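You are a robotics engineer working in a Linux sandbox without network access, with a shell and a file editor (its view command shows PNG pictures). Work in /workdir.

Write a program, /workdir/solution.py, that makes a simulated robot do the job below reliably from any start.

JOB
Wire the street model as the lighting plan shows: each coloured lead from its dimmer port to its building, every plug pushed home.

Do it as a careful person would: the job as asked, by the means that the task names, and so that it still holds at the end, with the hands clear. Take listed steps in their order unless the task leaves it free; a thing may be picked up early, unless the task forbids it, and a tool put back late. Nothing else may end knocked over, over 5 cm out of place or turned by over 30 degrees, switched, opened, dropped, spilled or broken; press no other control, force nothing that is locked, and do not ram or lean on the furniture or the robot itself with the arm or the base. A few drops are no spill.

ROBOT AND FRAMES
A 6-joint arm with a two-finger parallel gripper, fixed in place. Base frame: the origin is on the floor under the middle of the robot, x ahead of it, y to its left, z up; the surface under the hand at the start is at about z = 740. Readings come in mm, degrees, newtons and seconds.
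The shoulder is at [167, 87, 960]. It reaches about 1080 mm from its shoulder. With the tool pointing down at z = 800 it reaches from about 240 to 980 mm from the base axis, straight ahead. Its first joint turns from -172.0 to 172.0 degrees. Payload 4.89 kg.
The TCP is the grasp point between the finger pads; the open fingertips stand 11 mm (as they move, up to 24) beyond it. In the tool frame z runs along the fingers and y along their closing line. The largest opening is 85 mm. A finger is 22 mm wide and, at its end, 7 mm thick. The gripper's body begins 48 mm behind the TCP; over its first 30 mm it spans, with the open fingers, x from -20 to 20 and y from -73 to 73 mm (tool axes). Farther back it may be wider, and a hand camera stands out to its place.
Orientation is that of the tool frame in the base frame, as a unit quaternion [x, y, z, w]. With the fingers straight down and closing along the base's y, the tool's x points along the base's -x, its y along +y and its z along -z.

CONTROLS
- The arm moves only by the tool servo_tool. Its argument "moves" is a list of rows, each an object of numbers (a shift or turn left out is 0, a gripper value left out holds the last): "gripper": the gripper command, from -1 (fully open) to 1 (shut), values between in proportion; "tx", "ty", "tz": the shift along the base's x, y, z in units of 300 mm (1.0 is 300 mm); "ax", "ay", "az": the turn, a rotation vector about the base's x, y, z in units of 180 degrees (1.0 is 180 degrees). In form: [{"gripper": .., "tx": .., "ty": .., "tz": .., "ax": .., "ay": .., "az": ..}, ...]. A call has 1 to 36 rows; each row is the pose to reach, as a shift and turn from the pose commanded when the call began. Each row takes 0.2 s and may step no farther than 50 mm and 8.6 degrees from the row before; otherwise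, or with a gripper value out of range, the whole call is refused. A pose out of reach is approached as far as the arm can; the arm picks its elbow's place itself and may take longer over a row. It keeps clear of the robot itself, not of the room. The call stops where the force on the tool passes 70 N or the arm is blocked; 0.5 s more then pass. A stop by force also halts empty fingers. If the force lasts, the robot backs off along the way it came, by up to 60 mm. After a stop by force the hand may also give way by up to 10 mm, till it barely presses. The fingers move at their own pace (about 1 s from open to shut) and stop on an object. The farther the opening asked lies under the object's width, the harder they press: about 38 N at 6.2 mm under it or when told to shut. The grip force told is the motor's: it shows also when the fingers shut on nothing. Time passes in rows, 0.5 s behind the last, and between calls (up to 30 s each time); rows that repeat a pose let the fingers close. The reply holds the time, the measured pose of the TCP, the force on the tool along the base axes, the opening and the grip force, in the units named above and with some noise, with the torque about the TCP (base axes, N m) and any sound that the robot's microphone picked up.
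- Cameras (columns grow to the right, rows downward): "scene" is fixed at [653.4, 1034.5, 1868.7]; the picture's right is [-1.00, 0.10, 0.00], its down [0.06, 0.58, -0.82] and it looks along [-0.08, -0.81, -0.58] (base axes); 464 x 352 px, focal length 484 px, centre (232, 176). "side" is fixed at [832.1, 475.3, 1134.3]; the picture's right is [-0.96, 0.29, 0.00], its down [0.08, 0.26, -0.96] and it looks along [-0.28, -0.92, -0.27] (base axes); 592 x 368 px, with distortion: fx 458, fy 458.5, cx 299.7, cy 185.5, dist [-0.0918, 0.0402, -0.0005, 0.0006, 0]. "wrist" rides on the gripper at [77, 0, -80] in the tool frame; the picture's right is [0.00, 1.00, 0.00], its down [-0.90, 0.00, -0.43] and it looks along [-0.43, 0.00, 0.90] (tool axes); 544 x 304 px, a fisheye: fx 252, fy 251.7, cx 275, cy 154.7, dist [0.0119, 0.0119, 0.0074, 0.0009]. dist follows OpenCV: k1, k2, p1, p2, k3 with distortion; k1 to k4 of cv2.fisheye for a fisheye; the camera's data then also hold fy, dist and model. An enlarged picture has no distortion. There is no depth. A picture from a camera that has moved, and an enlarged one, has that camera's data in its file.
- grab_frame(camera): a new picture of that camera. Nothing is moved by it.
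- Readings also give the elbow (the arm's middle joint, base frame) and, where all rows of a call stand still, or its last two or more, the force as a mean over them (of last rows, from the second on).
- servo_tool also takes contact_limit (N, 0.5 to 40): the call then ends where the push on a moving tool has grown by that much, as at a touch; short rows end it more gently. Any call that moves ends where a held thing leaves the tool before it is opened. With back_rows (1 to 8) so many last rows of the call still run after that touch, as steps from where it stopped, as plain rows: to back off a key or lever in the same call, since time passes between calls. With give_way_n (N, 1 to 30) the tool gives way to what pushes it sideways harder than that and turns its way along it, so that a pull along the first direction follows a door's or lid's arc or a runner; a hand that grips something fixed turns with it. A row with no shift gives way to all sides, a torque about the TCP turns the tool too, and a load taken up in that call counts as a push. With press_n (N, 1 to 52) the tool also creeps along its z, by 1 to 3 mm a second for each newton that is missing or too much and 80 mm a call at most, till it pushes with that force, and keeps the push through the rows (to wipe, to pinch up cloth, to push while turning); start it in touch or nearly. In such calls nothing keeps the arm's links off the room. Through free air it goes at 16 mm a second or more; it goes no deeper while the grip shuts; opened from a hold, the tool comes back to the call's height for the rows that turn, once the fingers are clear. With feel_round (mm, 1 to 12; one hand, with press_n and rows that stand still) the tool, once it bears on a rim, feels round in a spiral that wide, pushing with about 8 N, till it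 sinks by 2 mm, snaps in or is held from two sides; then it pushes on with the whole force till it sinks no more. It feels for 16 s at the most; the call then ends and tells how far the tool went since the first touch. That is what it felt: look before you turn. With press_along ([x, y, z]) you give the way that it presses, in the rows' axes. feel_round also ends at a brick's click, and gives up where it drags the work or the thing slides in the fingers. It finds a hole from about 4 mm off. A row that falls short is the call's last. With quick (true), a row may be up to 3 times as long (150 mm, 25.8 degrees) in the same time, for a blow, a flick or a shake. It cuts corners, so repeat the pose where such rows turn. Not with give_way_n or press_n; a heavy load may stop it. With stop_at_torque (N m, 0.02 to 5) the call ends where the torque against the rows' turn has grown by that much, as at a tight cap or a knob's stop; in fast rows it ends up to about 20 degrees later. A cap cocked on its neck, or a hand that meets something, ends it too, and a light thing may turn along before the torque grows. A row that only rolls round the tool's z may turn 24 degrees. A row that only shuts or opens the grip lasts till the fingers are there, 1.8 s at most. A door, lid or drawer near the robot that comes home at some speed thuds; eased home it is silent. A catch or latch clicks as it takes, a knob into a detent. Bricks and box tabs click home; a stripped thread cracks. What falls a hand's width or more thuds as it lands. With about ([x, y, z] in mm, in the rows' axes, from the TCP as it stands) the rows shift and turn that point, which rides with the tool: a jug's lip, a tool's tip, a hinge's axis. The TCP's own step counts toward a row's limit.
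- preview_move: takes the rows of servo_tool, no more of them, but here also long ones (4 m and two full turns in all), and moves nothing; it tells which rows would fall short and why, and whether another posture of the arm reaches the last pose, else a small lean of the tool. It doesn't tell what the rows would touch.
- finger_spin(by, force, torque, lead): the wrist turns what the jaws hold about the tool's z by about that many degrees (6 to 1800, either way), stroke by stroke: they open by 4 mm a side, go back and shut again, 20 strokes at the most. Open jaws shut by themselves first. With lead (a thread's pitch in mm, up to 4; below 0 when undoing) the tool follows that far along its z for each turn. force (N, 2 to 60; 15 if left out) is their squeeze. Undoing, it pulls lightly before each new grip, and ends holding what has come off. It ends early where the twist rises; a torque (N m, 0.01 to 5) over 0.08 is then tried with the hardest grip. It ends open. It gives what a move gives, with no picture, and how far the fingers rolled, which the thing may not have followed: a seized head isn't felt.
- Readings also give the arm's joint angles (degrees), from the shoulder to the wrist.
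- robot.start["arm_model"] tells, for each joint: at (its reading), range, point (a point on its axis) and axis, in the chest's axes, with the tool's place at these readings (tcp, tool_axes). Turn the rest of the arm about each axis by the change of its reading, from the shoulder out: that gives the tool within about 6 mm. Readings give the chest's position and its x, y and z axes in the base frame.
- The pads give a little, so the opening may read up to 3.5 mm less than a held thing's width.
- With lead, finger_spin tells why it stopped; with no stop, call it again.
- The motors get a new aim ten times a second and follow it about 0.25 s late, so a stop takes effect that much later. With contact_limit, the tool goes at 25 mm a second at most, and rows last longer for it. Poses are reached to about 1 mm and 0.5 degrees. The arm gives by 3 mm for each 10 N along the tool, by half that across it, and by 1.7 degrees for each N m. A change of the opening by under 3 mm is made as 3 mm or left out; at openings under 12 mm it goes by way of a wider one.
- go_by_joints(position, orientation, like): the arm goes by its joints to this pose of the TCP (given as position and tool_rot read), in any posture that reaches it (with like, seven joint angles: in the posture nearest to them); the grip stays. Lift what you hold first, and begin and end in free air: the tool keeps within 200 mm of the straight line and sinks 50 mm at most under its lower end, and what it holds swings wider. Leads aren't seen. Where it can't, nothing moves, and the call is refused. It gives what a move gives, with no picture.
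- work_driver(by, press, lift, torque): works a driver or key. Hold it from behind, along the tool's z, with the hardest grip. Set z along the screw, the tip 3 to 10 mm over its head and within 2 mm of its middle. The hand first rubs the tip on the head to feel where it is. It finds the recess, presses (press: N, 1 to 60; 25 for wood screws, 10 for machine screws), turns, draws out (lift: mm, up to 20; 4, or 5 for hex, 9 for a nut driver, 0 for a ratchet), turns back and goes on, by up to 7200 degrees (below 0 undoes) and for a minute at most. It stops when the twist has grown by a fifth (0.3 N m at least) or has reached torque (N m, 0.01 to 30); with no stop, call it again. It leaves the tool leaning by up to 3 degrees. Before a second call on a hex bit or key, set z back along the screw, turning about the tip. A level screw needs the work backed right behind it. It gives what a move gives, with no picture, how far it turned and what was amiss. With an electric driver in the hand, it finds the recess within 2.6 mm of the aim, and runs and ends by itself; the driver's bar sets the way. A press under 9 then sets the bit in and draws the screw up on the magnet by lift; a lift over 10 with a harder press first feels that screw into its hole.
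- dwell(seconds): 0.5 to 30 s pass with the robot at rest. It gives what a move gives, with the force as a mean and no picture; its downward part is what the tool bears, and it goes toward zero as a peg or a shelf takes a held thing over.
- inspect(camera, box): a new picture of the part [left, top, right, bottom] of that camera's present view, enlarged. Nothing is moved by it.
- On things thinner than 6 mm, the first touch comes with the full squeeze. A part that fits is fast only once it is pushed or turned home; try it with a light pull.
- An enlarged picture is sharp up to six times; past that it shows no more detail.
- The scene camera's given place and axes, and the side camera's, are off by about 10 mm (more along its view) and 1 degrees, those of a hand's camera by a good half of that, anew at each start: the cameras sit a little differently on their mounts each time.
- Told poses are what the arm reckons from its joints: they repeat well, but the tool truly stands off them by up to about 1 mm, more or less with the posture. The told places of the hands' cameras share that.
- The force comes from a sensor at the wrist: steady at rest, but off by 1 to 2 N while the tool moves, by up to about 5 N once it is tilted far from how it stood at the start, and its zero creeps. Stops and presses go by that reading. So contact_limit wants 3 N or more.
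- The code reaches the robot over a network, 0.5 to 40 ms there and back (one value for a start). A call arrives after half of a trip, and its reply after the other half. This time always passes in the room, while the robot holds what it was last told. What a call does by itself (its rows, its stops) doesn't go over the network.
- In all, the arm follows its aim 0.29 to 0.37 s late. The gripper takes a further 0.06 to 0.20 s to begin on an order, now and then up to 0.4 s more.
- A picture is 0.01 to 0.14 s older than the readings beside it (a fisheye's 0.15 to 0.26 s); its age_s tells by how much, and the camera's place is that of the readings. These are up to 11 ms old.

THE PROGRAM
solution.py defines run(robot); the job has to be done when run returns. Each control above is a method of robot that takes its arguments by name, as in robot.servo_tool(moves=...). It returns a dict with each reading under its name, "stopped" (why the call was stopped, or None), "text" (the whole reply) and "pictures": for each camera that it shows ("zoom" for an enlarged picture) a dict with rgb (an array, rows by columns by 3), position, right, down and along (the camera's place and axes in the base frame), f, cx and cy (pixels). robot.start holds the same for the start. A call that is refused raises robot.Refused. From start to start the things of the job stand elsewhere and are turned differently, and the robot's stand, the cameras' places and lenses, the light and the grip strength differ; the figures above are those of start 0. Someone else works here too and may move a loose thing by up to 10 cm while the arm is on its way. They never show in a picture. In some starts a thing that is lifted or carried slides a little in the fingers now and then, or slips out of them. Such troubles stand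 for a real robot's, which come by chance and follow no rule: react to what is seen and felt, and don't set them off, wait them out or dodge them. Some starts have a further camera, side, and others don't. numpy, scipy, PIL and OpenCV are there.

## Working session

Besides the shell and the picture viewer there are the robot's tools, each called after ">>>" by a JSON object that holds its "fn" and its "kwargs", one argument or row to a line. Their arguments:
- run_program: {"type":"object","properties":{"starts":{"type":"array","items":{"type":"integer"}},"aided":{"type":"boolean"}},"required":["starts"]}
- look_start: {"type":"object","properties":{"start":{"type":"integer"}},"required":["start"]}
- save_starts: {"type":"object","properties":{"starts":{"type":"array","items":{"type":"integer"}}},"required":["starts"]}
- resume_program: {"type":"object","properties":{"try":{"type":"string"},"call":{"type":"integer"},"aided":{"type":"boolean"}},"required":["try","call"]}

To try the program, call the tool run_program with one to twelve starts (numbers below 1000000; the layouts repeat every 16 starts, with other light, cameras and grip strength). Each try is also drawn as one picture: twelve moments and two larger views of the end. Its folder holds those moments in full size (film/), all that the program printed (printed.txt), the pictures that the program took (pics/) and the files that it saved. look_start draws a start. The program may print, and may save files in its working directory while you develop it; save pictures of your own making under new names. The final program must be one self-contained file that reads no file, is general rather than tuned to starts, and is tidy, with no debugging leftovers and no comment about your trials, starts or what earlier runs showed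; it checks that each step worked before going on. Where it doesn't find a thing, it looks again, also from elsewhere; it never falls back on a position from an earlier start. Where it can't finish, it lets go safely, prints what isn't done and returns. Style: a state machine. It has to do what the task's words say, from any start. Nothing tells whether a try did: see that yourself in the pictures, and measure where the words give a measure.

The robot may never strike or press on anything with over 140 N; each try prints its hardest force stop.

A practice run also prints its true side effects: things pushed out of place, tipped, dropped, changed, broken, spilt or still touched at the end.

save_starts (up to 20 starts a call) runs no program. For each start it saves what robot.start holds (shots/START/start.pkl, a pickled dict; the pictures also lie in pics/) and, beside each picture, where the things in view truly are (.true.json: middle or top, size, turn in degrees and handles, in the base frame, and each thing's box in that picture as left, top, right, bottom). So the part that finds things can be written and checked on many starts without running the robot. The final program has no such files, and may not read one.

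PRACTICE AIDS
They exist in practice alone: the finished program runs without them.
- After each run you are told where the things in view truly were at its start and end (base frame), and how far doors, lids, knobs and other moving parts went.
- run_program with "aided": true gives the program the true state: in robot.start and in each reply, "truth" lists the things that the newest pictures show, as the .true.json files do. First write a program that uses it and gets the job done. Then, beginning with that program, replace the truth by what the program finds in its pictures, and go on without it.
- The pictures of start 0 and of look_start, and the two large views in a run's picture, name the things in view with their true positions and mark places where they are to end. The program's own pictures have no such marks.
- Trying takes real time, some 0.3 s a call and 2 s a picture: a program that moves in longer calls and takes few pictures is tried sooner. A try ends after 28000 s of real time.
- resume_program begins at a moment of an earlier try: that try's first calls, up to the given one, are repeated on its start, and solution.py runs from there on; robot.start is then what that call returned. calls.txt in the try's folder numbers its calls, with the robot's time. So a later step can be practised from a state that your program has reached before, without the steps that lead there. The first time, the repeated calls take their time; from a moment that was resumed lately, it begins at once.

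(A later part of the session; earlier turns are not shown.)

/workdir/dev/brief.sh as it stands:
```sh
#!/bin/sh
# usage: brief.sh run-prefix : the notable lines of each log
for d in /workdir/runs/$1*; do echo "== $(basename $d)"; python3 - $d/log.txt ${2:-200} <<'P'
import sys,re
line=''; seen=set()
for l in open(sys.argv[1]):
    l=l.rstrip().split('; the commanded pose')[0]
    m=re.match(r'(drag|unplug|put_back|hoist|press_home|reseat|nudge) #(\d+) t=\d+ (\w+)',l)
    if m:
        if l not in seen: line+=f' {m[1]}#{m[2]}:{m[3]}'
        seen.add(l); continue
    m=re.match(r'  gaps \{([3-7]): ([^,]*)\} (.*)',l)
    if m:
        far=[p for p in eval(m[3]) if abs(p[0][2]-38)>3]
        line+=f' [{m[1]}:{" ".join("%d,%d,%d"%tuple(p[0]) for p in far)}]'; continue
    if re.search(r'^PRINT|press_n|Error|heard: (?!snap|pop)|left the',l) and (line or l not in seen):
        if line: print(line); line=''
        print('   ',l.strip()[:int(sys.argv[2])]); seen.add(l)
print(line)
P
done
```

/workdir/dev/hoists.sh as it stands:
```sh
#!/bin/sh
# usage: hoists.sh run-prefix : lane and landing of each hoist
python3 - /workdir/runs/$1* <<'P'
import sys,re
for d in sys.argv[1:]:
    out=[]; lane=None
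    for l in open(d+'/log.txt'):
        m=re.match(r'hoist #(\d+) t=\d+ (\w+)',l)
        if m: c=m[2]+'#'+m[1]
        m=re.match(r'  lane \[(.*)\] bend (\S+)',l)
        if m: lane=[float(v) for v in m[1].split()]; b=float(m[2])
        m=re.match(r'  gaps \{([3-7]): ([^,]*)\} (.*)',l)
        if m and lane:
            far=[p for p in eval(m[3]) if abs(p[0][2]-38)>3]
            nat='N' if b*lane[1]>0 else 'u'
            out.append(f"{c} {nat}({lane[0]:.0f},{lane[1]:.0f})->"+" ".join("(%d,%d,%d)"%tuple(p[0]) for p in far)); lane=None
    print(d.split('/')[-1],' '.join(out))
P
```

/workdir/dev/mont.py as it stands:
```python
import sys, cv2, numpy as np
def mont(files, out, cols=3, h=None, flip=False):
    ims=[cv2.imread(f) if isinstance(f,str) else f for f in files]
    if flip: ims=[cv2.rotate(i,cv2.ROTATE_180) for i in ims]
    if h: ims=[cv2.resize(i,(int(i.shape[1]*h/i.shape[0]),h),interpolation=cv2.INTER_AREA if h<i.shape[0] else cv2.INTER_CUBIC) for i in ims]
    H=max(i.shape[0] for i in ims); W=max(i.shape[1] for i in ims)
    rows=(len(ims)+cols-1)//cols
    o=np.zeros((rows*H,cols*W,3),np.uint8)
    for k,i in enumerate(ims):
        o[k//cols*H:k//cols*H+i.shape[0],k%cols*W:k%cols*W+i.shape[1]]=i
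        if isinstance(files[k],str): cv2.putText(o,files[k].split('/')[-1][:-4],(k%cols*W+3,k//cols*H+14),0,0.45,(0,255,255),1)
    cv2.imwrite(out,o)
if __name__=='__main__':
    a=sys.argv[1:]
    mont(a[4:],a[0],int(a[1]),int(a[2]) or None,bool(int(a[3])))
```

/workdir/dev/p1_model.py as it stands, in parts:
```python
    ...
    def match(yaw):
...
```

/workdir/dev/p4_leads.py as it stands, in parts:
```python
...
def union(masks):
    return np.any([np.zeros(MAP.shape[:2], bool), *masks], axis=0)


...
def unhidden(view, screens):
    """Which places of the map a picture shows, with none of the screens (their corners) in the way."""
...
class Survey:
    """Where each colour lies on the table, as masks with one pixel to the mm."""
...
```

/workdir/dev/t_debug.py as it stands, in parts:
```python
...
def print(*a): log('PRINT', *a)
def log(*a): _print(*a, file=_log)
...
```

>>> {"fn": "run_program", "kwargs": {
  "starts": [35,36,45,47,41,42,43,44],
  "aided": true
}}

```text
start 35: the program ran to its end; ended at 773 s after 390 calls; force stops 0; side effects: none; picture: runs/025_start35/film.png
truly, at the start (base frame, mm): red model lead middle [428.0, -800.0, 745.0]; red plug middle [553.0, -834.0, 747.0], turned -120.0 degrees; red plug middle [531.0, -872.0, 747.0], turned -120.0 degrees; blue model lead middle [831.0, -221.0, 744.0]; blue plug middle [903.0, -327.0, 747.0], turned -156.0 degrees; blue plug middle [863.0, -347.0, 747.0], turned -155.0 degrees; yellow model lead middle [378.0, -608.0, 743.0]; yellow plug middle [442.0, -721.0, 747.0], turned -164.0 degrees; yellow plug middle [400.0, -733.0, 747.0], turned -164.0 degrees; green model lead middle [789.0, -190.0, 744.0]; green plug middle [919.0, -188.0, 747.0], turned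 -100.0 degrees; green plug middle [910.0, -233.0, 747.0], turned -98.0 degrees; white model lead middle [308.0, -790.0, 743.0]; white plug middle [372.0, -902.0, 747.0], turned -160.0 degrees; white plug middle [330.0, -917.0, 747.0], turned -160.0 degrees
truly, at the end (base frame, mm): red model lead middle [551.0, -298.0, 761.0]; red plug middle [679.0, -318.0, 778.0], turned -135.0 degrees; red plug middle [599.0, -398.0, 778.0], turned -135.0 degrees; blue model lead middle [442.0, -405.0, 759.0]; blue plug middle [458.0, -539.0, 778.0], turned -135.0 degrees; blue plug middle [572.0, -423.0, 778.0], turned -135.0 degrees; yellow model lead middle [550.0, -298.0, 764.0]; yellow plug middle [548.0, -449.0, 778.0], turned -135.0 degrees; yellow plug middle [720.0, -277.0, 778.0], turned -135.0 degrees; green model lead middle [386.0, -441.0, 753.0]; green plug middle [522.0, -474.0, 778.0], turned -135.0 degrees; green plug middle [417.0, -579.0, 779.0], turned -137.0 degrees; white model lead middle [501.0, -358.0, 759.0]; white plug middle [497.0, -499.0, 778.0], turned -135.0 degrees; white plug middle [638.0, -359.0, 778.0], turned -135.0 degrees; lighting plan middle [778.0, -697.0, 872.0], turned -124.0 degrees
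filled 10 {} cpu 46

start 36: the program ran to its end; ended at 725 s after 363 calls; force stops 0; side effects: none; picture: runs/025_start36/film.png
truly, at the start (base frame, mm): red model lead middle [269.0, -737.0, 744.0]; red plug middle [391.0, -775.0, 747.0], turned -121.0 degrees; red plug middle [372.0, -817.0, 747.0], turned -121.0 degrees; blue model lead middle [750.0, -72.0, 743.0]; blue plug middle [794.0, -193.0, 747.0], turned -170.0 degrees; blue plug middle [750.0, -200.0, 747.0], turned -170.0 degrees; yellow model lead middle [241.0, -515.0, 743.0]; yellow plug middle [338.0, -601.0, 747.0], turned -141.0 degrees; yellow plug middle [304.0, -628.0, 747.0], turned -141.0 degrees; green model lead middle [736.0, -199.0, 744.0]; green plug middle [848.0, -241.0, 747.0], turned -106.0 degrees; green plug middle [836.0, -284.0, 747.0], turned -106.0 degrees; white model lead middle [282.0, -724.0, 745.0]; white plug middle [316.0, -850.0, 747.0], turned -164.0 degrees; white plug middle [259.0, -850.0, 747.0], turned 174.0 degrees
truly, at the end (base frame, mm): red model lead middle [481.0, -211.0, 757.0]; red plug middle [528.0, -327.0, 778.0], turned -135.0 degrees; red plug middle [608.0, -247.0, 777.0], turned -134.0 degrees; blue model lead middle [370.0, -337.0, 755.0]; blue plug middle [387.0, -468.0, 778.0], turned -135.0 degrees; blue plug middle [502.0, -353.0, 777.0], turned -134.0 degrees; yellow model lead middle [500.0, -229.0, 759.0]; yellow plug middle [477.0, -377.0, 778.0], turned -136.0 degrees; yellow plug middle [649.0, -206.0, 777.0], turned -134.0 degrees; green model lead middle [325.0, -384.0, 756.0]; green plug middle [346.0, -509.0, 778.0], turned -135.0 degrees; green plug middle [452.0, -404.0, 778.0], turned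 -135.0 degrees; white model lead middle [427.0, -288.0, 757.0]; white plug middle [426.0, -429.0, 778.0], turned -135.0 degrees; white plug middle [567.0, -288.0, 777.0], turned -134.0 degrees; lighting plan middle [729.0, -569.0, 872.0], turned -150.0 degrees
filled 10 {} cpu 44

start 45: the program ran to its end; ended at 767 s after 375 calls; force stops 0; side effects: none; picture: runs/025_start45/film.png
truly, at the start (base frame, mm): red model lead middle [368.0, -667.0, 748.0]; red plug middle [459.0, -757.0, 747.0], turned -148.0 degrees; red plug middle [421.0, -780.0, 747.0], turned -148.0 degrees; blue model lead middle [806.0, -118.0, 743.0]; blue plug middle [860.0, -235.0, 747.0], turned -165.0 degrees; blue plug middle [817.0, -247.0, 747.0], turned -165.0 degrees; yellow model lead middle [275.0, -668.0, 743.0]; yellow plug middle [404.0, -666.0, 747.0], turned -99.0 degrees; yellow plug middle [397.0, -710.0, 747.0], turned -99.0 degrees; green model lead middle [792.0, -17.0, 744.0]; green plug middle [900.0, -89.0, 747.0], turned -134.0 degrees; green plug middle [869.0, -121.0, 747.0], turned -134.0 degrees; white model lead middle [203.0, -613.0, 744.0]; white plug middle [275.0, -721.0, 747.0], turned -155.0 degrees; white plug middle [235.0, -739.0, 747.0], turned -156.0 degrees
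truly, at the end (base frame, mm): red model lead middle [521.0, -178.0, 757.0]; red plug middle [564.0, -291.0, 778.0], turned -137.0 degrees; red plug middle [643.0, -212.0, 778.0], turned -134.0 degrees; blue model lead middle [408.0, -303.0, 755.0]; blue plug middle [423.0, -432.0, 778.0], turned -135.0 degrees; blue plug middle [538.0, -317.0, 778.0], turned -134.0 degrees; yellow model lead middle [519.0, -180.0, 755.0]; yellow plug middle [684.0, -171.0, 778.0], turned -135.0 degrees; yellow plug middle [512.0, -343.0, 778.0], turned -135.0 degrees; green model lead middle [356.0, -345.0, 754.0]; green plug middle [382.0, -473.0, 778.0], turned -135.0 degrees; green plug middle [486.0, -368.0, 777.0], turned -134.0 degrees; white model lead middle [491.0, -263.0, 760.0]; white plug middle [461.0, -393.0, 777.0], turned -135.0 degrees; white plug middle [602.0, -253.0, 778.0], turned -136.0 degrees; lighting plan middle [715.0, -590.0, 872.0], turned -131.0 degrees
filled 10 {} cpu 45

start 47: the program ran to its end; ended at 655 s after 349 calls; force stops 0; side effects: none; picture: runs/025_start47/film.png
truly, at the start (base frame, mm): red model lead middle [318.0, -715.0, 744.0]; red plug middle [411.0, -804.0, 747.0], turned -138.0 degrees; red plug middle [377.0, -829.0, 747.0], turned -144.0 degrees; blue model lead middle [813.0, -193.0, 743.0]; blue plug middle [882.0, -301.0, 747.0], turned -157.0 degrees; blue plug middle [842.0, -318.0, 747.0], turned -157.0 degrees; yellow model lead middle [369.0, -692.0, 744.0]; yellow plug middle [487.0, -718.0, 747.0], turned -114.0 degrees; yellow plug middle [481.0, -770.0, 747.0], turned -121.0 degrees; green model lead middle [859.0, -68.0, 743.0]; green plug middle [936.0, -171.0, 747.0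], turned -153.0 degrees; green plug middle [897.0, -191.0, 747.0], turned -153.0 degrees; white model lead middle [204.0, -784.0, 743.0]; white plug middle [322.0, -836.0, 747.0], turned -123.0 degrees; white plug middle [298.0, -872.0, 747.0], turned -123.0 degrees
truly, at the end (base frame, mm): red model lead middle [581.0, -324.0, 766.0]; red plug middle [634.0, -433.0, 778.0], turned -135.0 degrees; red plug middle [714.0, -353.0, 778.0], turned -135.0 degrees; blue model lead middle [475.0, -450.0, 757.0]; blue plug middle [494.0, -574.0, 778.0], turned -135.0 degrees; blue plug middle [608.0, -459.0, 778.0], turned -134.0 degrees; yellow model lead middle [585.0, -334.0, 758.0]; yellow plug middle [583.0, -484.0, 778.0], turned -135.0 degrees; yellow plug middle [754.0, -312.0, 778.0], turned -134.0 degrees; green model lead middle [437.0, -474.0, 757.0]; green plug middle [453.0, -615.0, 778.0], turned -136.0 degrees; green plug middle [558.0, -509.0, 778.0], turned -135.0 degrees; white model lead middle [535.0, -393.0, 760.0]; white plug middle [532.0, -535.0, 778.0], turned -135.0 degrees; white plug middle [673.0, -394.0, 777.0], turned -134.0 degrees; lighting plan middle [792.0, -777.0, 872.0], turned -119.0 degrees
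filled 10 {'yellow': 1} cpu 44

start 41: the program ran to its end; ended at 682 s after 372 calls; force stops 0; side effects: none; picture: runs/025_start41/film.png
truly, at the start (base frame, mm): red model lead middle [385.0, -545.0, 744.0]; red plug middle [473.0, -641.0, 747.0], turned -141.0 degrees; red plug middle [436.0, -662.0, 747.0], turned -147.0 degrees; blue model lead middle [938.0, -199.0, 743.0]; blue plug middle [1040.0, -283.0, 747.0], turned -103.0 degrees; yellow model lead middle [449.0, -543.0, 743.0]; yellow plug middle [561.0, -609.0, 747.0], turned -128.0 degrees; yellow plug middle [531.0, -640.0, 747.0], turned -134.0 degrees; green model lead middle [955.0, -49.0, 743.0]; green plug middle [1064.0, -119.0, 747.0], turned -133.0 degrees; green plug middle [1034.0, -152.0, 747.0], turned -133.0 degrees; white model lead middle [413.0, -712.0, 743.0]; white plug middle [510.0, -796.0, 747.0], turned -141.0 degrees; white plug middle [476.0, -824.0, 747.0], turned -141.0 degrees
truly, at the end (base frame, mm): red model lead middle [665.0, -170.0, 754.0]; red plug middle [705.0, -292.0, 778.0], turned -135.0 degrees; red plug middle [785.0, -212.0, 779.0], turned -136.0 degrees; blue model lead middle [540.0, -310.0, 758.0]; blue plug middle [564.0, -432.0, 777.0], turned -135.0 degrees; blue plug middle [679.0, -317.0, 778.0], turned -134.0 degrees; yellow model lead middle [672.0, -191.0, 767.0]; yellow plug middle [654.0, -343.0, 778.0], turned -135.0 degrees; yellow plug middle [826.0, -171.0, 778.0], turned -135.0 degrees; green model lead middle [506.0, -334.0, 757.0]; green plug middle [523.0, -473.0, 778.0], turned -136.0 degrees; green plug middle [628.0, -368.0, 778.0], turned -135.0 degrees; white model lead middle [602.0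, -252.0, 760.0]; white plug middle [603.0, -393.0, 777.0], turned -135.0 degrees; white plug middle [744.0, -253.0, 778.0], turned -135.0 degrees; lighting plan middle [807.0, -666.0, 872.0], turned -146.0 degrees
filled 10 {None: 1} cpu 53

start 42: the program ran to its end; ended at 708 s after 387 calls; force stops 0; side effects: none; picture: runs/025_start42/film.png
truly, at the start (base frame, mm): red model lead middle [487.0, -656.0, 743.0]; blue model lead middle [779.0, -78.0, 743.0]; blue plug middle [879.0, -158.0, 747.0], turned -136.0 degrees; blue plug middle [850.0, -185.0, 747.0], turned -139.0 degrees; yellow model lead middle [327.0, -542.0, 743.0]; yellow plug middle [450.0, -580.0, 747.0], turned -117.0 degrees; yellow plug middle [430.0, -619.0, 747.0], turned -117.0 degrees; green model lead middle [887.0, -69.0, 743.0]; green plug middle [999.0, -136.0, 747.0], turned -125.0 degrees; green plug middle [972.0, -164.0, 747.0], turned -128.0 degrees; white model lead middle [264.0, -736.0, 743.0]; white plug middle [389.0, -766.0, 747.0], turned -113.0 degrees; white plug middle [372.0, -806.0, 747.0], turned -113.0 degrees
truly, at the end (base frame, mm): red model lead middle [597.0, -169.0, 754.0]; red plug middle [634.0, -292.0, 778.0], turned -135.0 degrees; red plug middle [714.0, -212.0, 778.0], turned -135.0 degrees; blue model lead middle [472.0, -310.0, 758.0]; blue plug middle [494.0, -432.0, 778.0], turned -135.0 degrees; blue plug middle [608.0, -317.0, 777.0], turned -134.0 degrees; yellow model lead middle [609.0, -196.0, 761.0]; yellow plug middle [583.0, -342.0, 778.0], turned -135.0 degrees; yellow plug middle [755.0, -171.0, 778.0], turned -135.0 degrees; green model lead middle [436.0, -334.0, 757.0]; green plug middle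 [453.0, -473.0, 778.0], turned -136.0 degrees; green plug middle [558.0, -368.0, 778.0], turned -135.0 degrees; white model lead middle [532.0, -253.0, 760.0]; white plug middle [532.0, -393.0, 778.0], turned -135.0 degrees; white plug middle [673.0, -252.0, 778.0], turned -135.0 degrees; lighting plan middle [867.0, -552.0, 872.0], turned -119.0 degrees
filled 10 {} cpu 51

start 43: the program ran to its end; ended at 663 s after 362 calls; force stops 0; side effects: none; picture: runs/025_start43/film.png
truly, at the start (base frame, mm): red model lead middle [308.0, -688.0, 743.0]; red plug middle [414.0, -762.0, 747.0], turned -134.0 degrees; red plug middle [383.0, -794.0, 747.0], turned -135.0 degrees; blue model lead middle [680.0, -179.0, 743.0]; blue plug middle [794.0, -213.0, 747.0], turned -100.0 degrees; blue plug middle [786.0, -256.0, 747.0], turned -100.0 degrees; yellow model lead middle [275.0, -573.0, 743.0]; yellow plug middle [377.0, -653.0, 747.0], turned -138.0 degrees; yellow plug middle [348.0, -679.0, 747.0], turned -134.0 degrees; green model lead middle [857.0, -78.0, 743.0]; green plug middle [951.0, -166.0, 747.0], turned -143.0 degrees; green plug middle [916.0, -193.0, 747.0], turned -143.0 degrees; white model lead middle [90.0, -664.0, 743.0]; white plug middle [186.0, -751.0, 747.0], turned -142.0 degrees; white plug middle [151.0, -778.0, 747.0], turned -142.0 degrees
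truly, at the end (base frame, mm): red model lead middle [479.0, -217.0, 755.0]; red plug middle [528.0, -327.0, 778.0], turned -135.0 degrees; red plug middle [608.0, -247.0, 778.0], turned -135.0 degrees; blue model lead middle [364.0, -346.0, 757.0]; blue plug middle [387.0, -468.0, 778.0], turned -136.0 degrees; blue plug middle [502.0, -352.0, 778.0], turned -133.0 degrees; yellow model lead middle [500.0, -230.0, 759.0]; yellow plug middle [477.0, -378.0, 778.0], turned -135.0 degrees; yellow plug middle [649.0, -206.0, 778.0], turned -134.0 degrees; green model lead middle [331.0, -370.0, 757.0]; green plug middle [346.0, -509.0, 778.0], turned -136.0 degrees; green plug middle [452.0, -404.0, 778.0], turned -135.0 degrees; white model lead middle [426.0, -287.0, 760.0]; white plug middle [426.0, -429.0, 778.0], turned -135.0 degrees; white plug middle [566.0, -288.0, 778.0], turned -135.0 degrees; lighting plan middle [801.0, -555.0, 872.0], turned -126.0 degrees
filled 10 {} cpu 47

start 44: the program ran to its end; ended at 643 s after 361 calls; force stops 0; side effects: none; picture: runs/025_start44/film.png
truly, at the start (base frame, mm): red model lead middle [456.0, -750.0, 744.0]; red plug middle [581.0, -789.0, 747.0], turned -124.0 degrees; red plug middle [557.0, -825.0, 747.0], turned -124.0 degrees; blue model lead middle [838.0, -239.0, 743.0]; blue plug middle [930.0, -311.0, 747.0], turned -119.0 degrees; blue plug middle [909.0, -349.0, 747.0], turned -119.0 degrees; yellow model lead middle [413.0, -575.0, 743.0]; yellow plug middle [490.0, -680.0, 747.0], turned -158.0 degrees; yellow plug middle [450.0, -696.0, 747.0], turned -158.0 degrees; green model lead middle [835.0, -108.0, 743.0]; green plug middle [955.0, -154.0, 747.0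], turned -121.0 degrees; green plug middle [933.0, -192.0, 747.0], turned -121.0 degrees; white model lead middle [365.0, -782.0, 743.0]; white plug middle [494.0, -780.0, 747.0], turned -99.0 degrees; white plug middle [487.0, -824.0, 747.0], turned -99.0 degrees
truly, at the end (base frame, mm): red model lead middle [588.0, -247.0, 757.0]; red plug middle [634.0, -362.0, 778.0], turned -135.0 degrees; red plug middle [714.0, -282.0, 778.0], turned -135.0 degrees; blue model lead middle [478.0, -381.0, 759.0]; blue plug middle [494.0, -503.0, 778.0], turned -135.0 degrees; blue plug middle [609.0, -388.0, 778.0], turned -134.0 degrees; yellow model lead middle [607.0, -266.0, 761.0]; yellow plug middle [583.0, -413.0, 778.0], turned -135.0 degrees; yellow plug middle [755.0, -242.0, 778.0], turned -134.0 degrees; green model lead middle [432.0, -408.0, 756.0]; green plug middle [453.0, -544.0, 778.0], turned -137.0 degrees; green plug middle [558.0, -439.0, 778.0], turned -135.0 degrees; white model lead middle [532.0, -323.0, 760.0]; white plug middle [532.0, -464.0, 778.0], turned -135.0 degrees; white plug middle [673.0, -323.0, 778.0], turned -135.0 degrees; lighting plan middle [889.0, -596.0, 872.0], turned -133.0 degrees
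filled 10 {} cpu 45
```

```bash
cd /workdir; cat >> dev/lib.py <<'P'
_si=Survey.__init__
def _si2(self,views,screens):
    _si(self,views,screens); self.seen=union(unhidden(v,screens) for v in views)
Survey.__init__=_si2
P
dev/brief.sh 025 160; dev/hoists.sh 025; grep -h "gaps" runs/025_start35/log.txt | cut -c1-160 | tail -4
```

```text
== 025_start35
 drag#30:red hoist#59:red [3:-54,-296,7] drag#115:white [7:-82,-381,7] drag#192:yellow [5:-64,-290,7] hoist#272:green [6:-44,-309,7]
    #313 {'press_n': 40.0, 'feel_round': 5.0} [ -13.9 -183.5   34.6] F [-5.1  1.3  3. ] gap 13.5 ['the tool went since the first touch: [6.3, -5.2, 1.1]', 'heard: s
 drag#323:blue [4:-74,331,7]
== 025_start36
 drag#30:green [6:-86,261,7] hoist#116:blue [4:-45,311,7] drag#165:yellow [5:-39,-282,7] hoist#242:white [7:-49,-352,7] drag#294:red [3:-123,-271,7]
== 025_start41
    PRINT measure_model: the sockets aren't where the dimmer seemed to be
 drag#34:blue [4:] drag#111:green [6:-122,270,7] [3:-61,-295,8] drag#237:yellow [5:-52,-290,7] drag#304:white [7:-86,-379,7]
== 025_start42
 drag#30:red drag#49:blue [4:-70,329,6] drag#124:green [6:-116,269,6] drag#196:yellow [5:-58,-298,6] [3:-85,-253,6] drag#318:white [7:-107,-387,6]
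== 025_start43
 drag#30:blue
    #66 {'press_n': 40.0, 'feel_round': 5.0} [-17.6  37.1  34.3] F [ 0.3 -1.4 -2. ] gap 13.6 ['the tool went since the first touch: [2.8, -1.6, 1.6]', 'heard: snap'
 [4:-61,343,7] drag#105:green [6:-138,285,7] drag#177:yellow [5:-71,-286,7] drag#242:red [3:-103,-262,7] [7:-103,-372,7]
== 025_start44
 drag#30:blue [4:-61,334,7] [6:-122,261,7] drag#156:yellow [5:-70,-300,7] drag#224:red [3:-10,-297,7] drag#292:white [7:-30,-335,7]
== 025_start45
 drag#30:red [3:-58,-203,7] [6:-123,278,7] drag#168:blue [4:-77,341,7] hoist#250:white [7:-114,297,7] drag#301:yellow hoist#325:yellow [5:-65,284,7]
== 025_start47
 drag#30:blue [4:-69,338,7] [6:-138,267,7] [7:-84,-381,7] drag#213:yellow
    PRINT drag: the yellow cord can't be pinched where it was seen
 drag#222:yellow hoist#246:yellow [5:-77,-272,7] [3:-110,-247,7]
025_start35 red#59 u(-20,-228)->(-54,-296,7) green#272 N(-110,-336)->(-44,-309,7)
025_start36 blue#116 N(-110,336)->(-45,311,7) white#242 N(-110,-372)->(-49,-352,7)
025_start41 
025_start42 
025_start43 
025_start44 
025_start45 white#250 u(-20,228)->(-114,297,7) yellow#325 N(-130,300)->(-65,284,7)
025_start47 yellow#246 N(-110,-265)->(-77,-272,7)
  gaps {8: 0.25} [([-14.0, -126.0, 38.0], 0, 91), ([-16.0, 36.0, 38.0], 0, 90)]
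  gaps {0: 0.0, 1: -0.25, 2: -0.25} [([-14.0, -126.0, 38.0], 0, 91), ([-16.0, 36.0, 38.0], 0, 90)]
  gaps {3: 0.0, 4: 1.25, 5: 0.0, 6: 0.0, 7: 0.0} [([-14.0, -126.0, 38.0], 0, 91), ([-16.0, 36.0, 38.0], 0, 90)]
  gaps {8: 0.25, 9: 0.5} [([-14.0, -126.0, 38.0], 0, 91), ([-16.0, 36.0, 38.0], 0, 90)]
```

View /workdir/runs/025_start35/film.png

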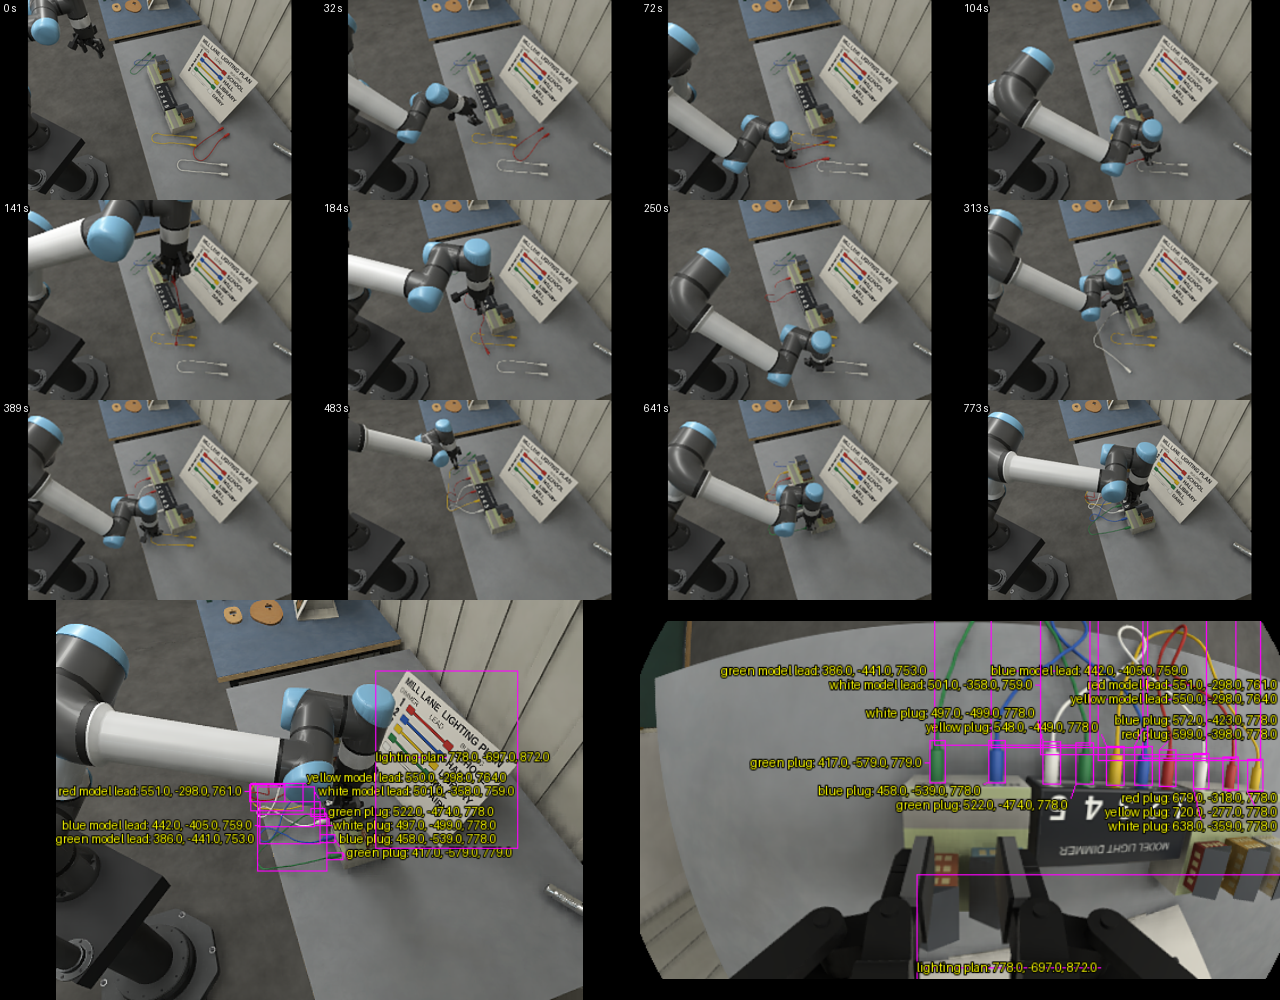

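```bash
cd /workdir && grep -n -A14 "^plug_in.*blue 4" runs/025_start35/log.txt | cut -c1-260; python3 - <<'P'
import glob,re,collections
h=collections.Counter()
for d in sorted(glob.glob('runs/02[345]*')):
    L=[l for l in open(d+'/log.txt') if l.startswith('  gaps')]
    first={}; last={}
    for l in L:
        g=eval(re.match(r'  gaps (\{.*?\})',l)[1])
        for k,v in g.items():
            first.setdefault(k,v); last[k]=v
    for k,v in last.items(): h[v]+=1
    print(d, {k:(first[k],v) for k,v in last.items() if v is None or abs(v)>0.6})
print(sorted(h.items(),key=lambda x:x[0] or 0))
P
```

```text
205:plug_in #350 t=705 blue 4 at [-41.  36.  33.  -0.   5.] gap 13.5
206-    #353 {'contact_limit': 24.0} [-17.7  36.9  33.4] F [ 6.7  0.9 -2.6] gap 13.5 ['heard: snap', "stopped in row 15: the force on the tool changed by as much as was asked; the commanded pose now lies on the row's line, as far along as the tool got"]
207-    eased [0.1 0.2 0.5] [-15.2  37.   37.9]
208-withdraw #354 t=712 blue 4 at [-18.  37.  34.   0.   5.] gap 13.5
209-  gaps {4: 1.0} [([-74.0, 331.0, 7.0], 61, 90), ([-16.0, 36.0, 38.0], 0, 90)]
210-choose #358 t=717 blue 4 at [  1.  36. 210.  -0. -11.] gap 25.5
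211-find_other_end #358 t=717 blue 4 at [  1.  36. 210.  -0. -11.] gap 25.5
212-  survey d51 1 {'blue': [([-74.0, 331.0], 60)]}
213-pick #360 t=721 blue 8 at [-74. 336. 301.   0.  -1.] gap 25.5
214-  survey d52 1 {'blue': [([-73.0, 332.0], 60)]}
215-  survey d53 1 {'blue': [([-73.0, 332.0], 60)]}
216-  fit (array([-73.8, 329.9,   7. ]), 60.5, 0.0) truth [([-74.0, 331.0, 7.0], 61, 90), ([-16.0, 36.0, 38.0], 0, 90)]
217-    #368 {'contact_limit': 6.0} [-74.7 327.9   1.8] F [ 0.4 -0.2  0.6] gap 25.2 []
218-carry #370 t=739 blue 8 at [-75. 328.  95.  60.   5.] gap 14.1
219-  inhand d54 [-2.7  0.  -5. ] 5.2 centre [ -38.2 -127.5   37.1] truth [([-38.0, -127.0, 37.0], 0, 91), ([-16.0, 38.0, 38.0], 0, 90)]
runs/023_start13 {2: (0.5, 0.75)}
runs/023_start14 {}
runs/023_start15 {}
runs/023_start2 {}
runs/023_start3 {}
runs/023_start4 {}
runs/023_start5 {7: (1.0, 1.0)}
runs/023_start6 {}
runs/023_start9 {4: (0.75, 1.0), 8: (1.0, 1.0), 6: (1.25, 1.0), 9: (1.0, 1.0), 3: (0.75, 1.0), 1: (0.75, 0.75), 5: (0.75, 1.0), 0: (0.75, 0.75), 7: (0.75, 1.0), 2: (1.75, 1.75)}
runs/024_start1 {0: (0.75, 0.75)}
runs/024_start13 {}
runs/024_start4 {1: (2.75, 2.75)}
runs/024_start7 {4: (0.5, 0.75), 8: (0.75, 0.75)}
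runs/024_start8 {0: (0.25, 0.75)}
runs/025_start35 {4: (1.0, 1.25)}
runs/025_start36 {5: (1.0, 0.75)}
runs/025_start41 {}
runs/025_start42 {}
runs/025_start43 {4: (0.75, 0.75), 2: (0.75, 1.0)}
runs/025_start44 {}
runs/025_start45 {}
runs/025_start47 {0: (0.5, 0.75)}
[(-0.5, 7), (-0.25, 46), (0.0, 83), (0.25, 42), (0.5, 20), (0.75, 10), (1.0, 9), (1.25, 1), (1.75, 1), (2.75, 1)]
```

```bash
cd /workdir && grep -A5 "^plug_in.*red 1" runs/024_start4/log.txt | cut -c1-220;  grep -A5 "^plug_in.*white 2" runs/023_start9/log.txt | cut -c1-220; grep -A5 "^plug_in.*white 7" runs/023_start5/log.txt | cut -c1-220; python3 - <<'P'
import glob,re,collections
rows=[]
for d in sorted(glob.glob('runs/02[345]*')):
    L=open(d+'/log.txt').read().split('\n')
    for i,l in enumerate(L):
        m=re.match(r'plug_in #\d+ t=\d+ (\w+) (\d)',l)
        if not m: continue
        k=int(m[2]); blk=L[i+1:i+7]
        g=next((b for b in blk if b.startswith('  gaps')),None)
        if not g: continue
        mm=re.match(r'  gaps (\{.*?\}) (.*)',g); gap=eval(mm[1]).get(k); tr=eval(mm[2])
        Y=[243,185,127,72,36,0,-36,-72,-127,-185][k]
        t=[p for p in tr if abs(p[0][1]-Y)<5 and abs(p[0][2]-38)<4]
        f=re.search(r"contact_limit': 24.0\} \[(.*?)\] F \[(.*?)\]",blk[0])
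        e=re.search(r'eased \[.*?\] \[(.*?)\]',' '.join(blk))
        if t and f and e and gap is not None: rows.append((gap,t[0][0][0],float(f[2].split()[0]),float(e[1].split()[0]),any('press_n' in b for b in blk[:2])))
import numpy as np
R=np.array(rows,float)
print(len(R), collections.Counter(R[:,1]))
for tx in sorted(set(R[:,1])):
    s=R[R[:,1]==tx]; print(tx,len(s),'gap',s[:,0].mean().round(2),s[:,0].std().round(2),'F',s[:,2].mean().round(1),'eased',s[:,3].mean().round(2),s[:,3].std().round(2),'feel',s[:,4].sum())
print(np.round(R[R[:,0]>=1.0],1))
P
```

```text
plug_in #370 t=805 red 1 at [-41. 185.  34.   0.   5.] gap 13.6
    #373 {'contact_limit': 24.0} [-18.2 185.6  34. ] F [-2.1 -0.7  0.9] gap 13.6 ['heard: snap', "stopped in row 15: the force on the tool changed by as much as was asked; the commanded pose now lies on the row's line, a
    eased [-1.7 -0.   1.6] [-15.3 185.6  38.2]
  gaps {1: 2.75} [([-15.0, 73.0, 38.0], 0, 90), ([-15.0, 186.0, 38.0], 0, 90)]
choose #377 t=817 red 1 at [  1. 185. 210.  -0. -11.] gap 24.8
verify #377 t=817 red 1 at [  1. 185. 210.  -0. -11.] gap 24.8
plug_in #351 t=645 white 2 at [-41. 127.  33.   0.   5.] gap 14.0
    #354 {'contact_limit': 24.0} [-18.3 126.8  33.2] F [ 5.2 -0.6 -2.8] gap 14.0 ['heard: snap', "stopped in row 15: the force on the tool changed by as much as was asked; the commanded pose now lies on the row's line, a
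    eased [-0.6  0.1  2.3] [-15.6 126.9  38. ]
  gaps {2: 1.75} [([-14.0, -73.0, 38.0], 0, 90), ([-14.0, 126.0, 38.0], 0, 90)]
choose #359 t=657 white 2 at [  1. 127. 210.  -0. -11.] gap 25.6
verify #359 t=657 white 2 at [  1. 127. 210.  -0. -11.] gap 25.6
plug_in #343 t=633 white 7 at [-41. -72.  33.   0.   5.] gap 14.1
    #346 {'contact_limit': 24.0} [-18.3 -72.6  33.4] F [ 5.  -0.4 -2.3] gap 14.1 ['heard: snap', "stopped in row 15: the force on the tool changed by as much as was asked; the commanded pose now lies on the row's line, a
    eased [ 0.1 -0.8  0.4] [-15.5 -72.6  37.9]
  gaps {7: 1.0} [([-17.0, -73.0, 38.0], 0, 90), ([-98.0, -380.0, 7.0], -62, 90)]
choose #352 t=647 white 7 at [  1. -72. 210.   0. -11.] gap 25.3
find_other_end #352 t=647 white 7 at [  1. -72. 210.   0. -11.] gap 25.3
242 Counter({np.float64(-15.0): 110, np.float64(-14.0): 72, np.float64(-16.0): 47, np.float64(-13.0): 12, np.float64(-17.0): 1})
-17.0 1 gap 1.0 0.0 F 5.0 eased -15.5 0.0 feel 0.0
-16.0 47 gap 0.24 0.3 F -16.9 eased -14.5 1.11 feel 1.0
-15.0 110 gap 0.08 0.4 F -16.9 eased -14.25 1.12 feel 4.0
-14.0 72 gap 0.08 0.38 F -19.0 eased -14.19 0.75 feel 0.0
-13.0 12 gap 0.29 0.37 F -18.3 eased -14.3 0.61 feel 1.0
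[[  1.  -17.    5.  -15.5   0. ]
 [  1.  -14.  -14.9 -13.    0. ]
 [  1.2 -14.  -22.8 -16.    0. ]
 [  1.  -14.  -22.  -14.1   0. ]
 [  1.8 -14.    5.2 -15.6   0. ]
 [  2.8 -15.   -2.1 -15.3   0. ]
 [  1.  -16.    6.7 -15.2   0. ]
 [  1.  -15.    6.9 -15.9   0. ]]
```

```bash
cd /workdir && cat > dev/x_seat.py <<'P'
import glob,re,collections,sys
import numpy as np
np.set_printoptions(suppress=True,linewidth=200)
rows=[]
for d in sorted(glob.glob('/workdir/runs/'+sys.argv[1]+'*')):
    L=open(d+'/log.txt').read().split('\n'); rr=[]
    for i,l in enumerate(L):
        m=re.match(r'plug_in #\d+ t=\d+ (\w+) (\d)',l)
        if not m: continue
        k=int(m[2]); blk=L[i+1:i+9]
        g=next((b for b in blk if b.startswith('  gaps')),None)
        if not g: continue
        mm=re.match(r'  gaps (\{.*?\}) (.*)',g); gap=eval(mm[1]).get(k); tr=eval(mm[2])
        Y=[243,185,127,72,36,0,-36,-72,-127,-185][k]
        t=[p for p in tr if abs(p[0][1]-Y)<5 and abs(p[0][2]-38)<4]
        f=re.search(r"contact_limit': 24.0\} \[(.*?)\] F \[(.*?)\]",blk[0])
        if t and f and gap is not None: rr.append((gap,t[0][0][0],float(f[2].split()[0]),k,'stopped' in blk[0]))
    R=np.array(rr,float); 
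    print(d.split('/')[-1],' '.join(f"{r[2]:.0f}/{r[0]-np.median(R[:,0]):.1f}/{r[1]-np.median(R[:,1]):.0f}" for r in R))
    R[:,0]-=np.median(R[:,0]); R[:,1]-=np.mean(R[:,1]); rows+=list(R)
R=np.array(rows)
for name,s in (('gave way',R[:,2]>-8),('held',R[:,2]<=-8)): print(name,s.sum(),'gap',R[s,0].mean().round(2),R[s,0].std().round(2),'truth',R[s,1].mean().round(2),R[s,1].std().round(2))
P
python3 dev/x_seat.py '02[345]'
```

```text
023_start13 -20/0.0/0 -18/0.0/0 -20/0.0/0 -18/0.0/0 -20/0.0/0 -17/0.0/0 -2/0.0/0 -16/0.2/-1 -16/0.2/0 -22/0.0/0 -20/0.2/0 -20/0.5/0 -22/0.0/0 -20/0.2/0 -22/0.0/0 -20/0.0/0 -2/0.2/0
023_start14 -19/0.0/1 -20/-0.2/0 -20/0.0/1 -17/0.0/0 -20/-0.2/0 -17/0.0/0 -20/0.0/0 -20/-0.2/1 -20/0.0/0 -20/0.0/0
023_start15 -21/-0.2/1 -21/0.0/0 -19/-0.5/1 -5/0.0/0 -23/0.2/0 -18/0.0/0 -21/0.0/0 -22/0.0/0 -20/0.0/0 -15/-0.2/0
023_start2 -20/0.0/0 -21/0.2/-0 -21/-0.2/-0 -18/0.0/-0 -20/0.0/-0 -17/0.0/0 -18/-0.2/0 -16/-0.2/0 -19/-0.2/-0 -19/0.0/0
023_start3 -21/0.0/0 -21/0.2/0 -21/0.0/0 -19/0.0/0 -16/-0.2/0 -20/-0.5/0 -4/0.2/0 -22/0.0/0 -21/0.0/0 -0/-0.2/0
023_start4 -19/-0.2/0 -21/-0.2/-1 -19/0.2/0 -21/0.0/0 -23/0.0/0 -21/0.0/0 -21/0.2/0 -21/0.0/0 -23/0.2/0 -23/0.0/0 -19/0.0/-1 -19/0.0/-1 -19/0.2/-1 -18/0.0/-1 -11/0.0/-1 -20/-0.2/-1 -18/0.0/-1
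023_start5 -20/0.1/0 -18/-0.1/0 -21/-0.1/0 -18/0.4/0 -19/-0.1/0 -20/-0.1/0 -20/0.1/0 -23/-0.1/0 5/1.1/-2 -21/0.1/0
023_start6 -19/0.1/-1 -19/0.1/0 -20/-0.1/-1 -17/0.1/0 -19/0.1/0 -18/-0.1/0 -21/-0.1/0 -21/-0.1/0 -21/0.1/0 -18/-0.1/0
023_start9 -22/0.0/0 -15/0.2/0 -23/0.5/0 -22/0.2/0 -21/0.0/1 2/0.0/1 -20/0.0/1 -21/0.0/1 -21/0.0/0 5/1.0/0
024_start1 -19/0.0/0 -2/-0.2/0 -21/0.0/0 -1/0.2/0 -20/0.0/0 -22/0.0/1 -24/0.8/-1 -20/-0.2/0 -22/0.2/0 -20/0.2/0 -17/0.0/0
024_start13 -22/-0.2/0 -14/0.2/0 -21/-0.2/0 -18/0.0/0 -20/0.0/0 -18/-0.2/0 -1/0.0/0 -1/-0.2/0 -18/0.2/0 -3/0.2/0
024_start4 -20/0.0/1 -18/-0.5/0 -18/0.0/1 -20/0.0/0 -21/0.5/0 -20/0.2/0 -20/0.0/0 -15/-0.2/0 -22/0.5/0 -2/3.0/0
024_start7 -20/-0.5/0 -21/-0.2/0 -21/0.0/0 -22/0.0/0 -21/0.0/0 -24/0.2/0 -24/0.2/0 -20/-0.2/0 -2/-0.2/0 -22/0.0/0 -22/-0.2/0 -21/0.0/0 -21/-0.2/0
024_start8 -21/0.0/1 -22/-0.2/1 -18/-0.2/0 -18/0.0/1 -22/-0.2/0 -22/0.0/0 -21/0.0/0 -23/0.0/0 -13/0.0/0 -21/-0.2/1 -22/-0.2/0 -21/0.0/1 -22/0.0/0 -18/0.0/1
025_start35 -16/-0.2/0 -20/-0.2/0 -19/0.0/0 -17/0.0/0 -22/0.2/0 -14/-0.2/0 -22/-0.2/-1 3/0.5/-1 7/1.0/-2 -22/0.2/0
025_start36 -21/-0.2/0 -22/-0.2/0 -18/0.5/-1 -22/0.0/0 7/0.8/-1 -19/0.2/0 -20/-0.5/0 -16/0.0/0 -20/0.0/0 -15/-0.2/0
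025_start41 -21/0.1/0 -23/-0.1/0 -22/-0.1/0 -20/-0.4/0 -21/-0.1/0 -23/0.1/0 -22/0.1/0 -19/0.4/0 -21/0.1/0 -22/-0.1/0
025_start42 -20/0.2/0 -4/0.0/0 -22/-0.2/0 -22/-0.2/0 -20/0.0/0 -17/0.2/1 -18/0.0/1 -17/0.0/1 -22/0.0/0 -17/0.5/0
025_start43 2/0.5/0 -19/0.0/0 -20/-0.2/0 -19/-0.2/0 -22/0.0/0 -16/0.0/0 -18/0.0/0 -19/-0.5/0 -21/0.0/0 8/0.5/0
025_start44 -22/0.0/1 -15/0.0/0 -17/0.0/1 -14/-0.2/0 -17/0.2/0 -22/0.2/0 -22/0.0/0 -21/0.2/0 -4/0.0/0 -18/0.2/0
025_start45 -22/0.0/0 -19/-0.2/0 7/0.8/-1 -23/-0.2/1 -18/0.0/0 -20/0.0/1 -19/0.0/-1 -20/-0.2/0 -1/0.2/0 -22/0.0/0
025_start47 -21/-0.2/1 -2/0.0/0 -16/0.0/0 -4/0.0/0 -20/0.2/0 -16/-0.5/0 -20/0.0/0 7/0.5/0 -19/0.0/0 -19/0.0/0
gave way 27 gap 0.37 0.65 truth -0.25 0.51
held 215 gap -0.01 0.21 truth 0.03 0.38
```

```bash
cd /workdir && ls runs/024_start4/pics | tail -12; ls runs/025_start35/pics | tail -8; python3 - <<'P'
import cv2,glob,numpy as np
a=sorted(glob.glob('runs/024_start4/pics/*zoom*.png'))[-3]
b=sorted(glob.glob('runs/025_start35/pics/*zoom*.png'))[-2]
A,B=cv2.imread(a),cv2.imread(b); print(a,b,A.shape,B.shape)
h=max(A.shape[0],B.shape[0]); W=np.zeros((h,A.shape[1]+B.shape[1],3),np.uint8); W[:A.shape[0],:A.shape[1]]=A; W[:B.shape[0],A.shape[1]:]=B
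cv2.imwrite('v/a.png',W)
P
```

```text
408_zoom.json
408_zoom.png
418_zoom.json
418_zoom.png
425_zoom.json
425_zoom.png
427_zoom.json
427_zoom.png
429_zoom.json
429_zoom.png
431_zoom.json
431_zoom.png
430_zoom.json
430_zoom.png
432_zoom.json
432_zoom.png
434_zoom.json
434_zoom.png
436_zoom.json
436_zoom.png
runs/024_start4/pics/427_zoom.png runs/025_start35/pics/434_zoom.png (544, 544, 3) (544, 544, 3)
```

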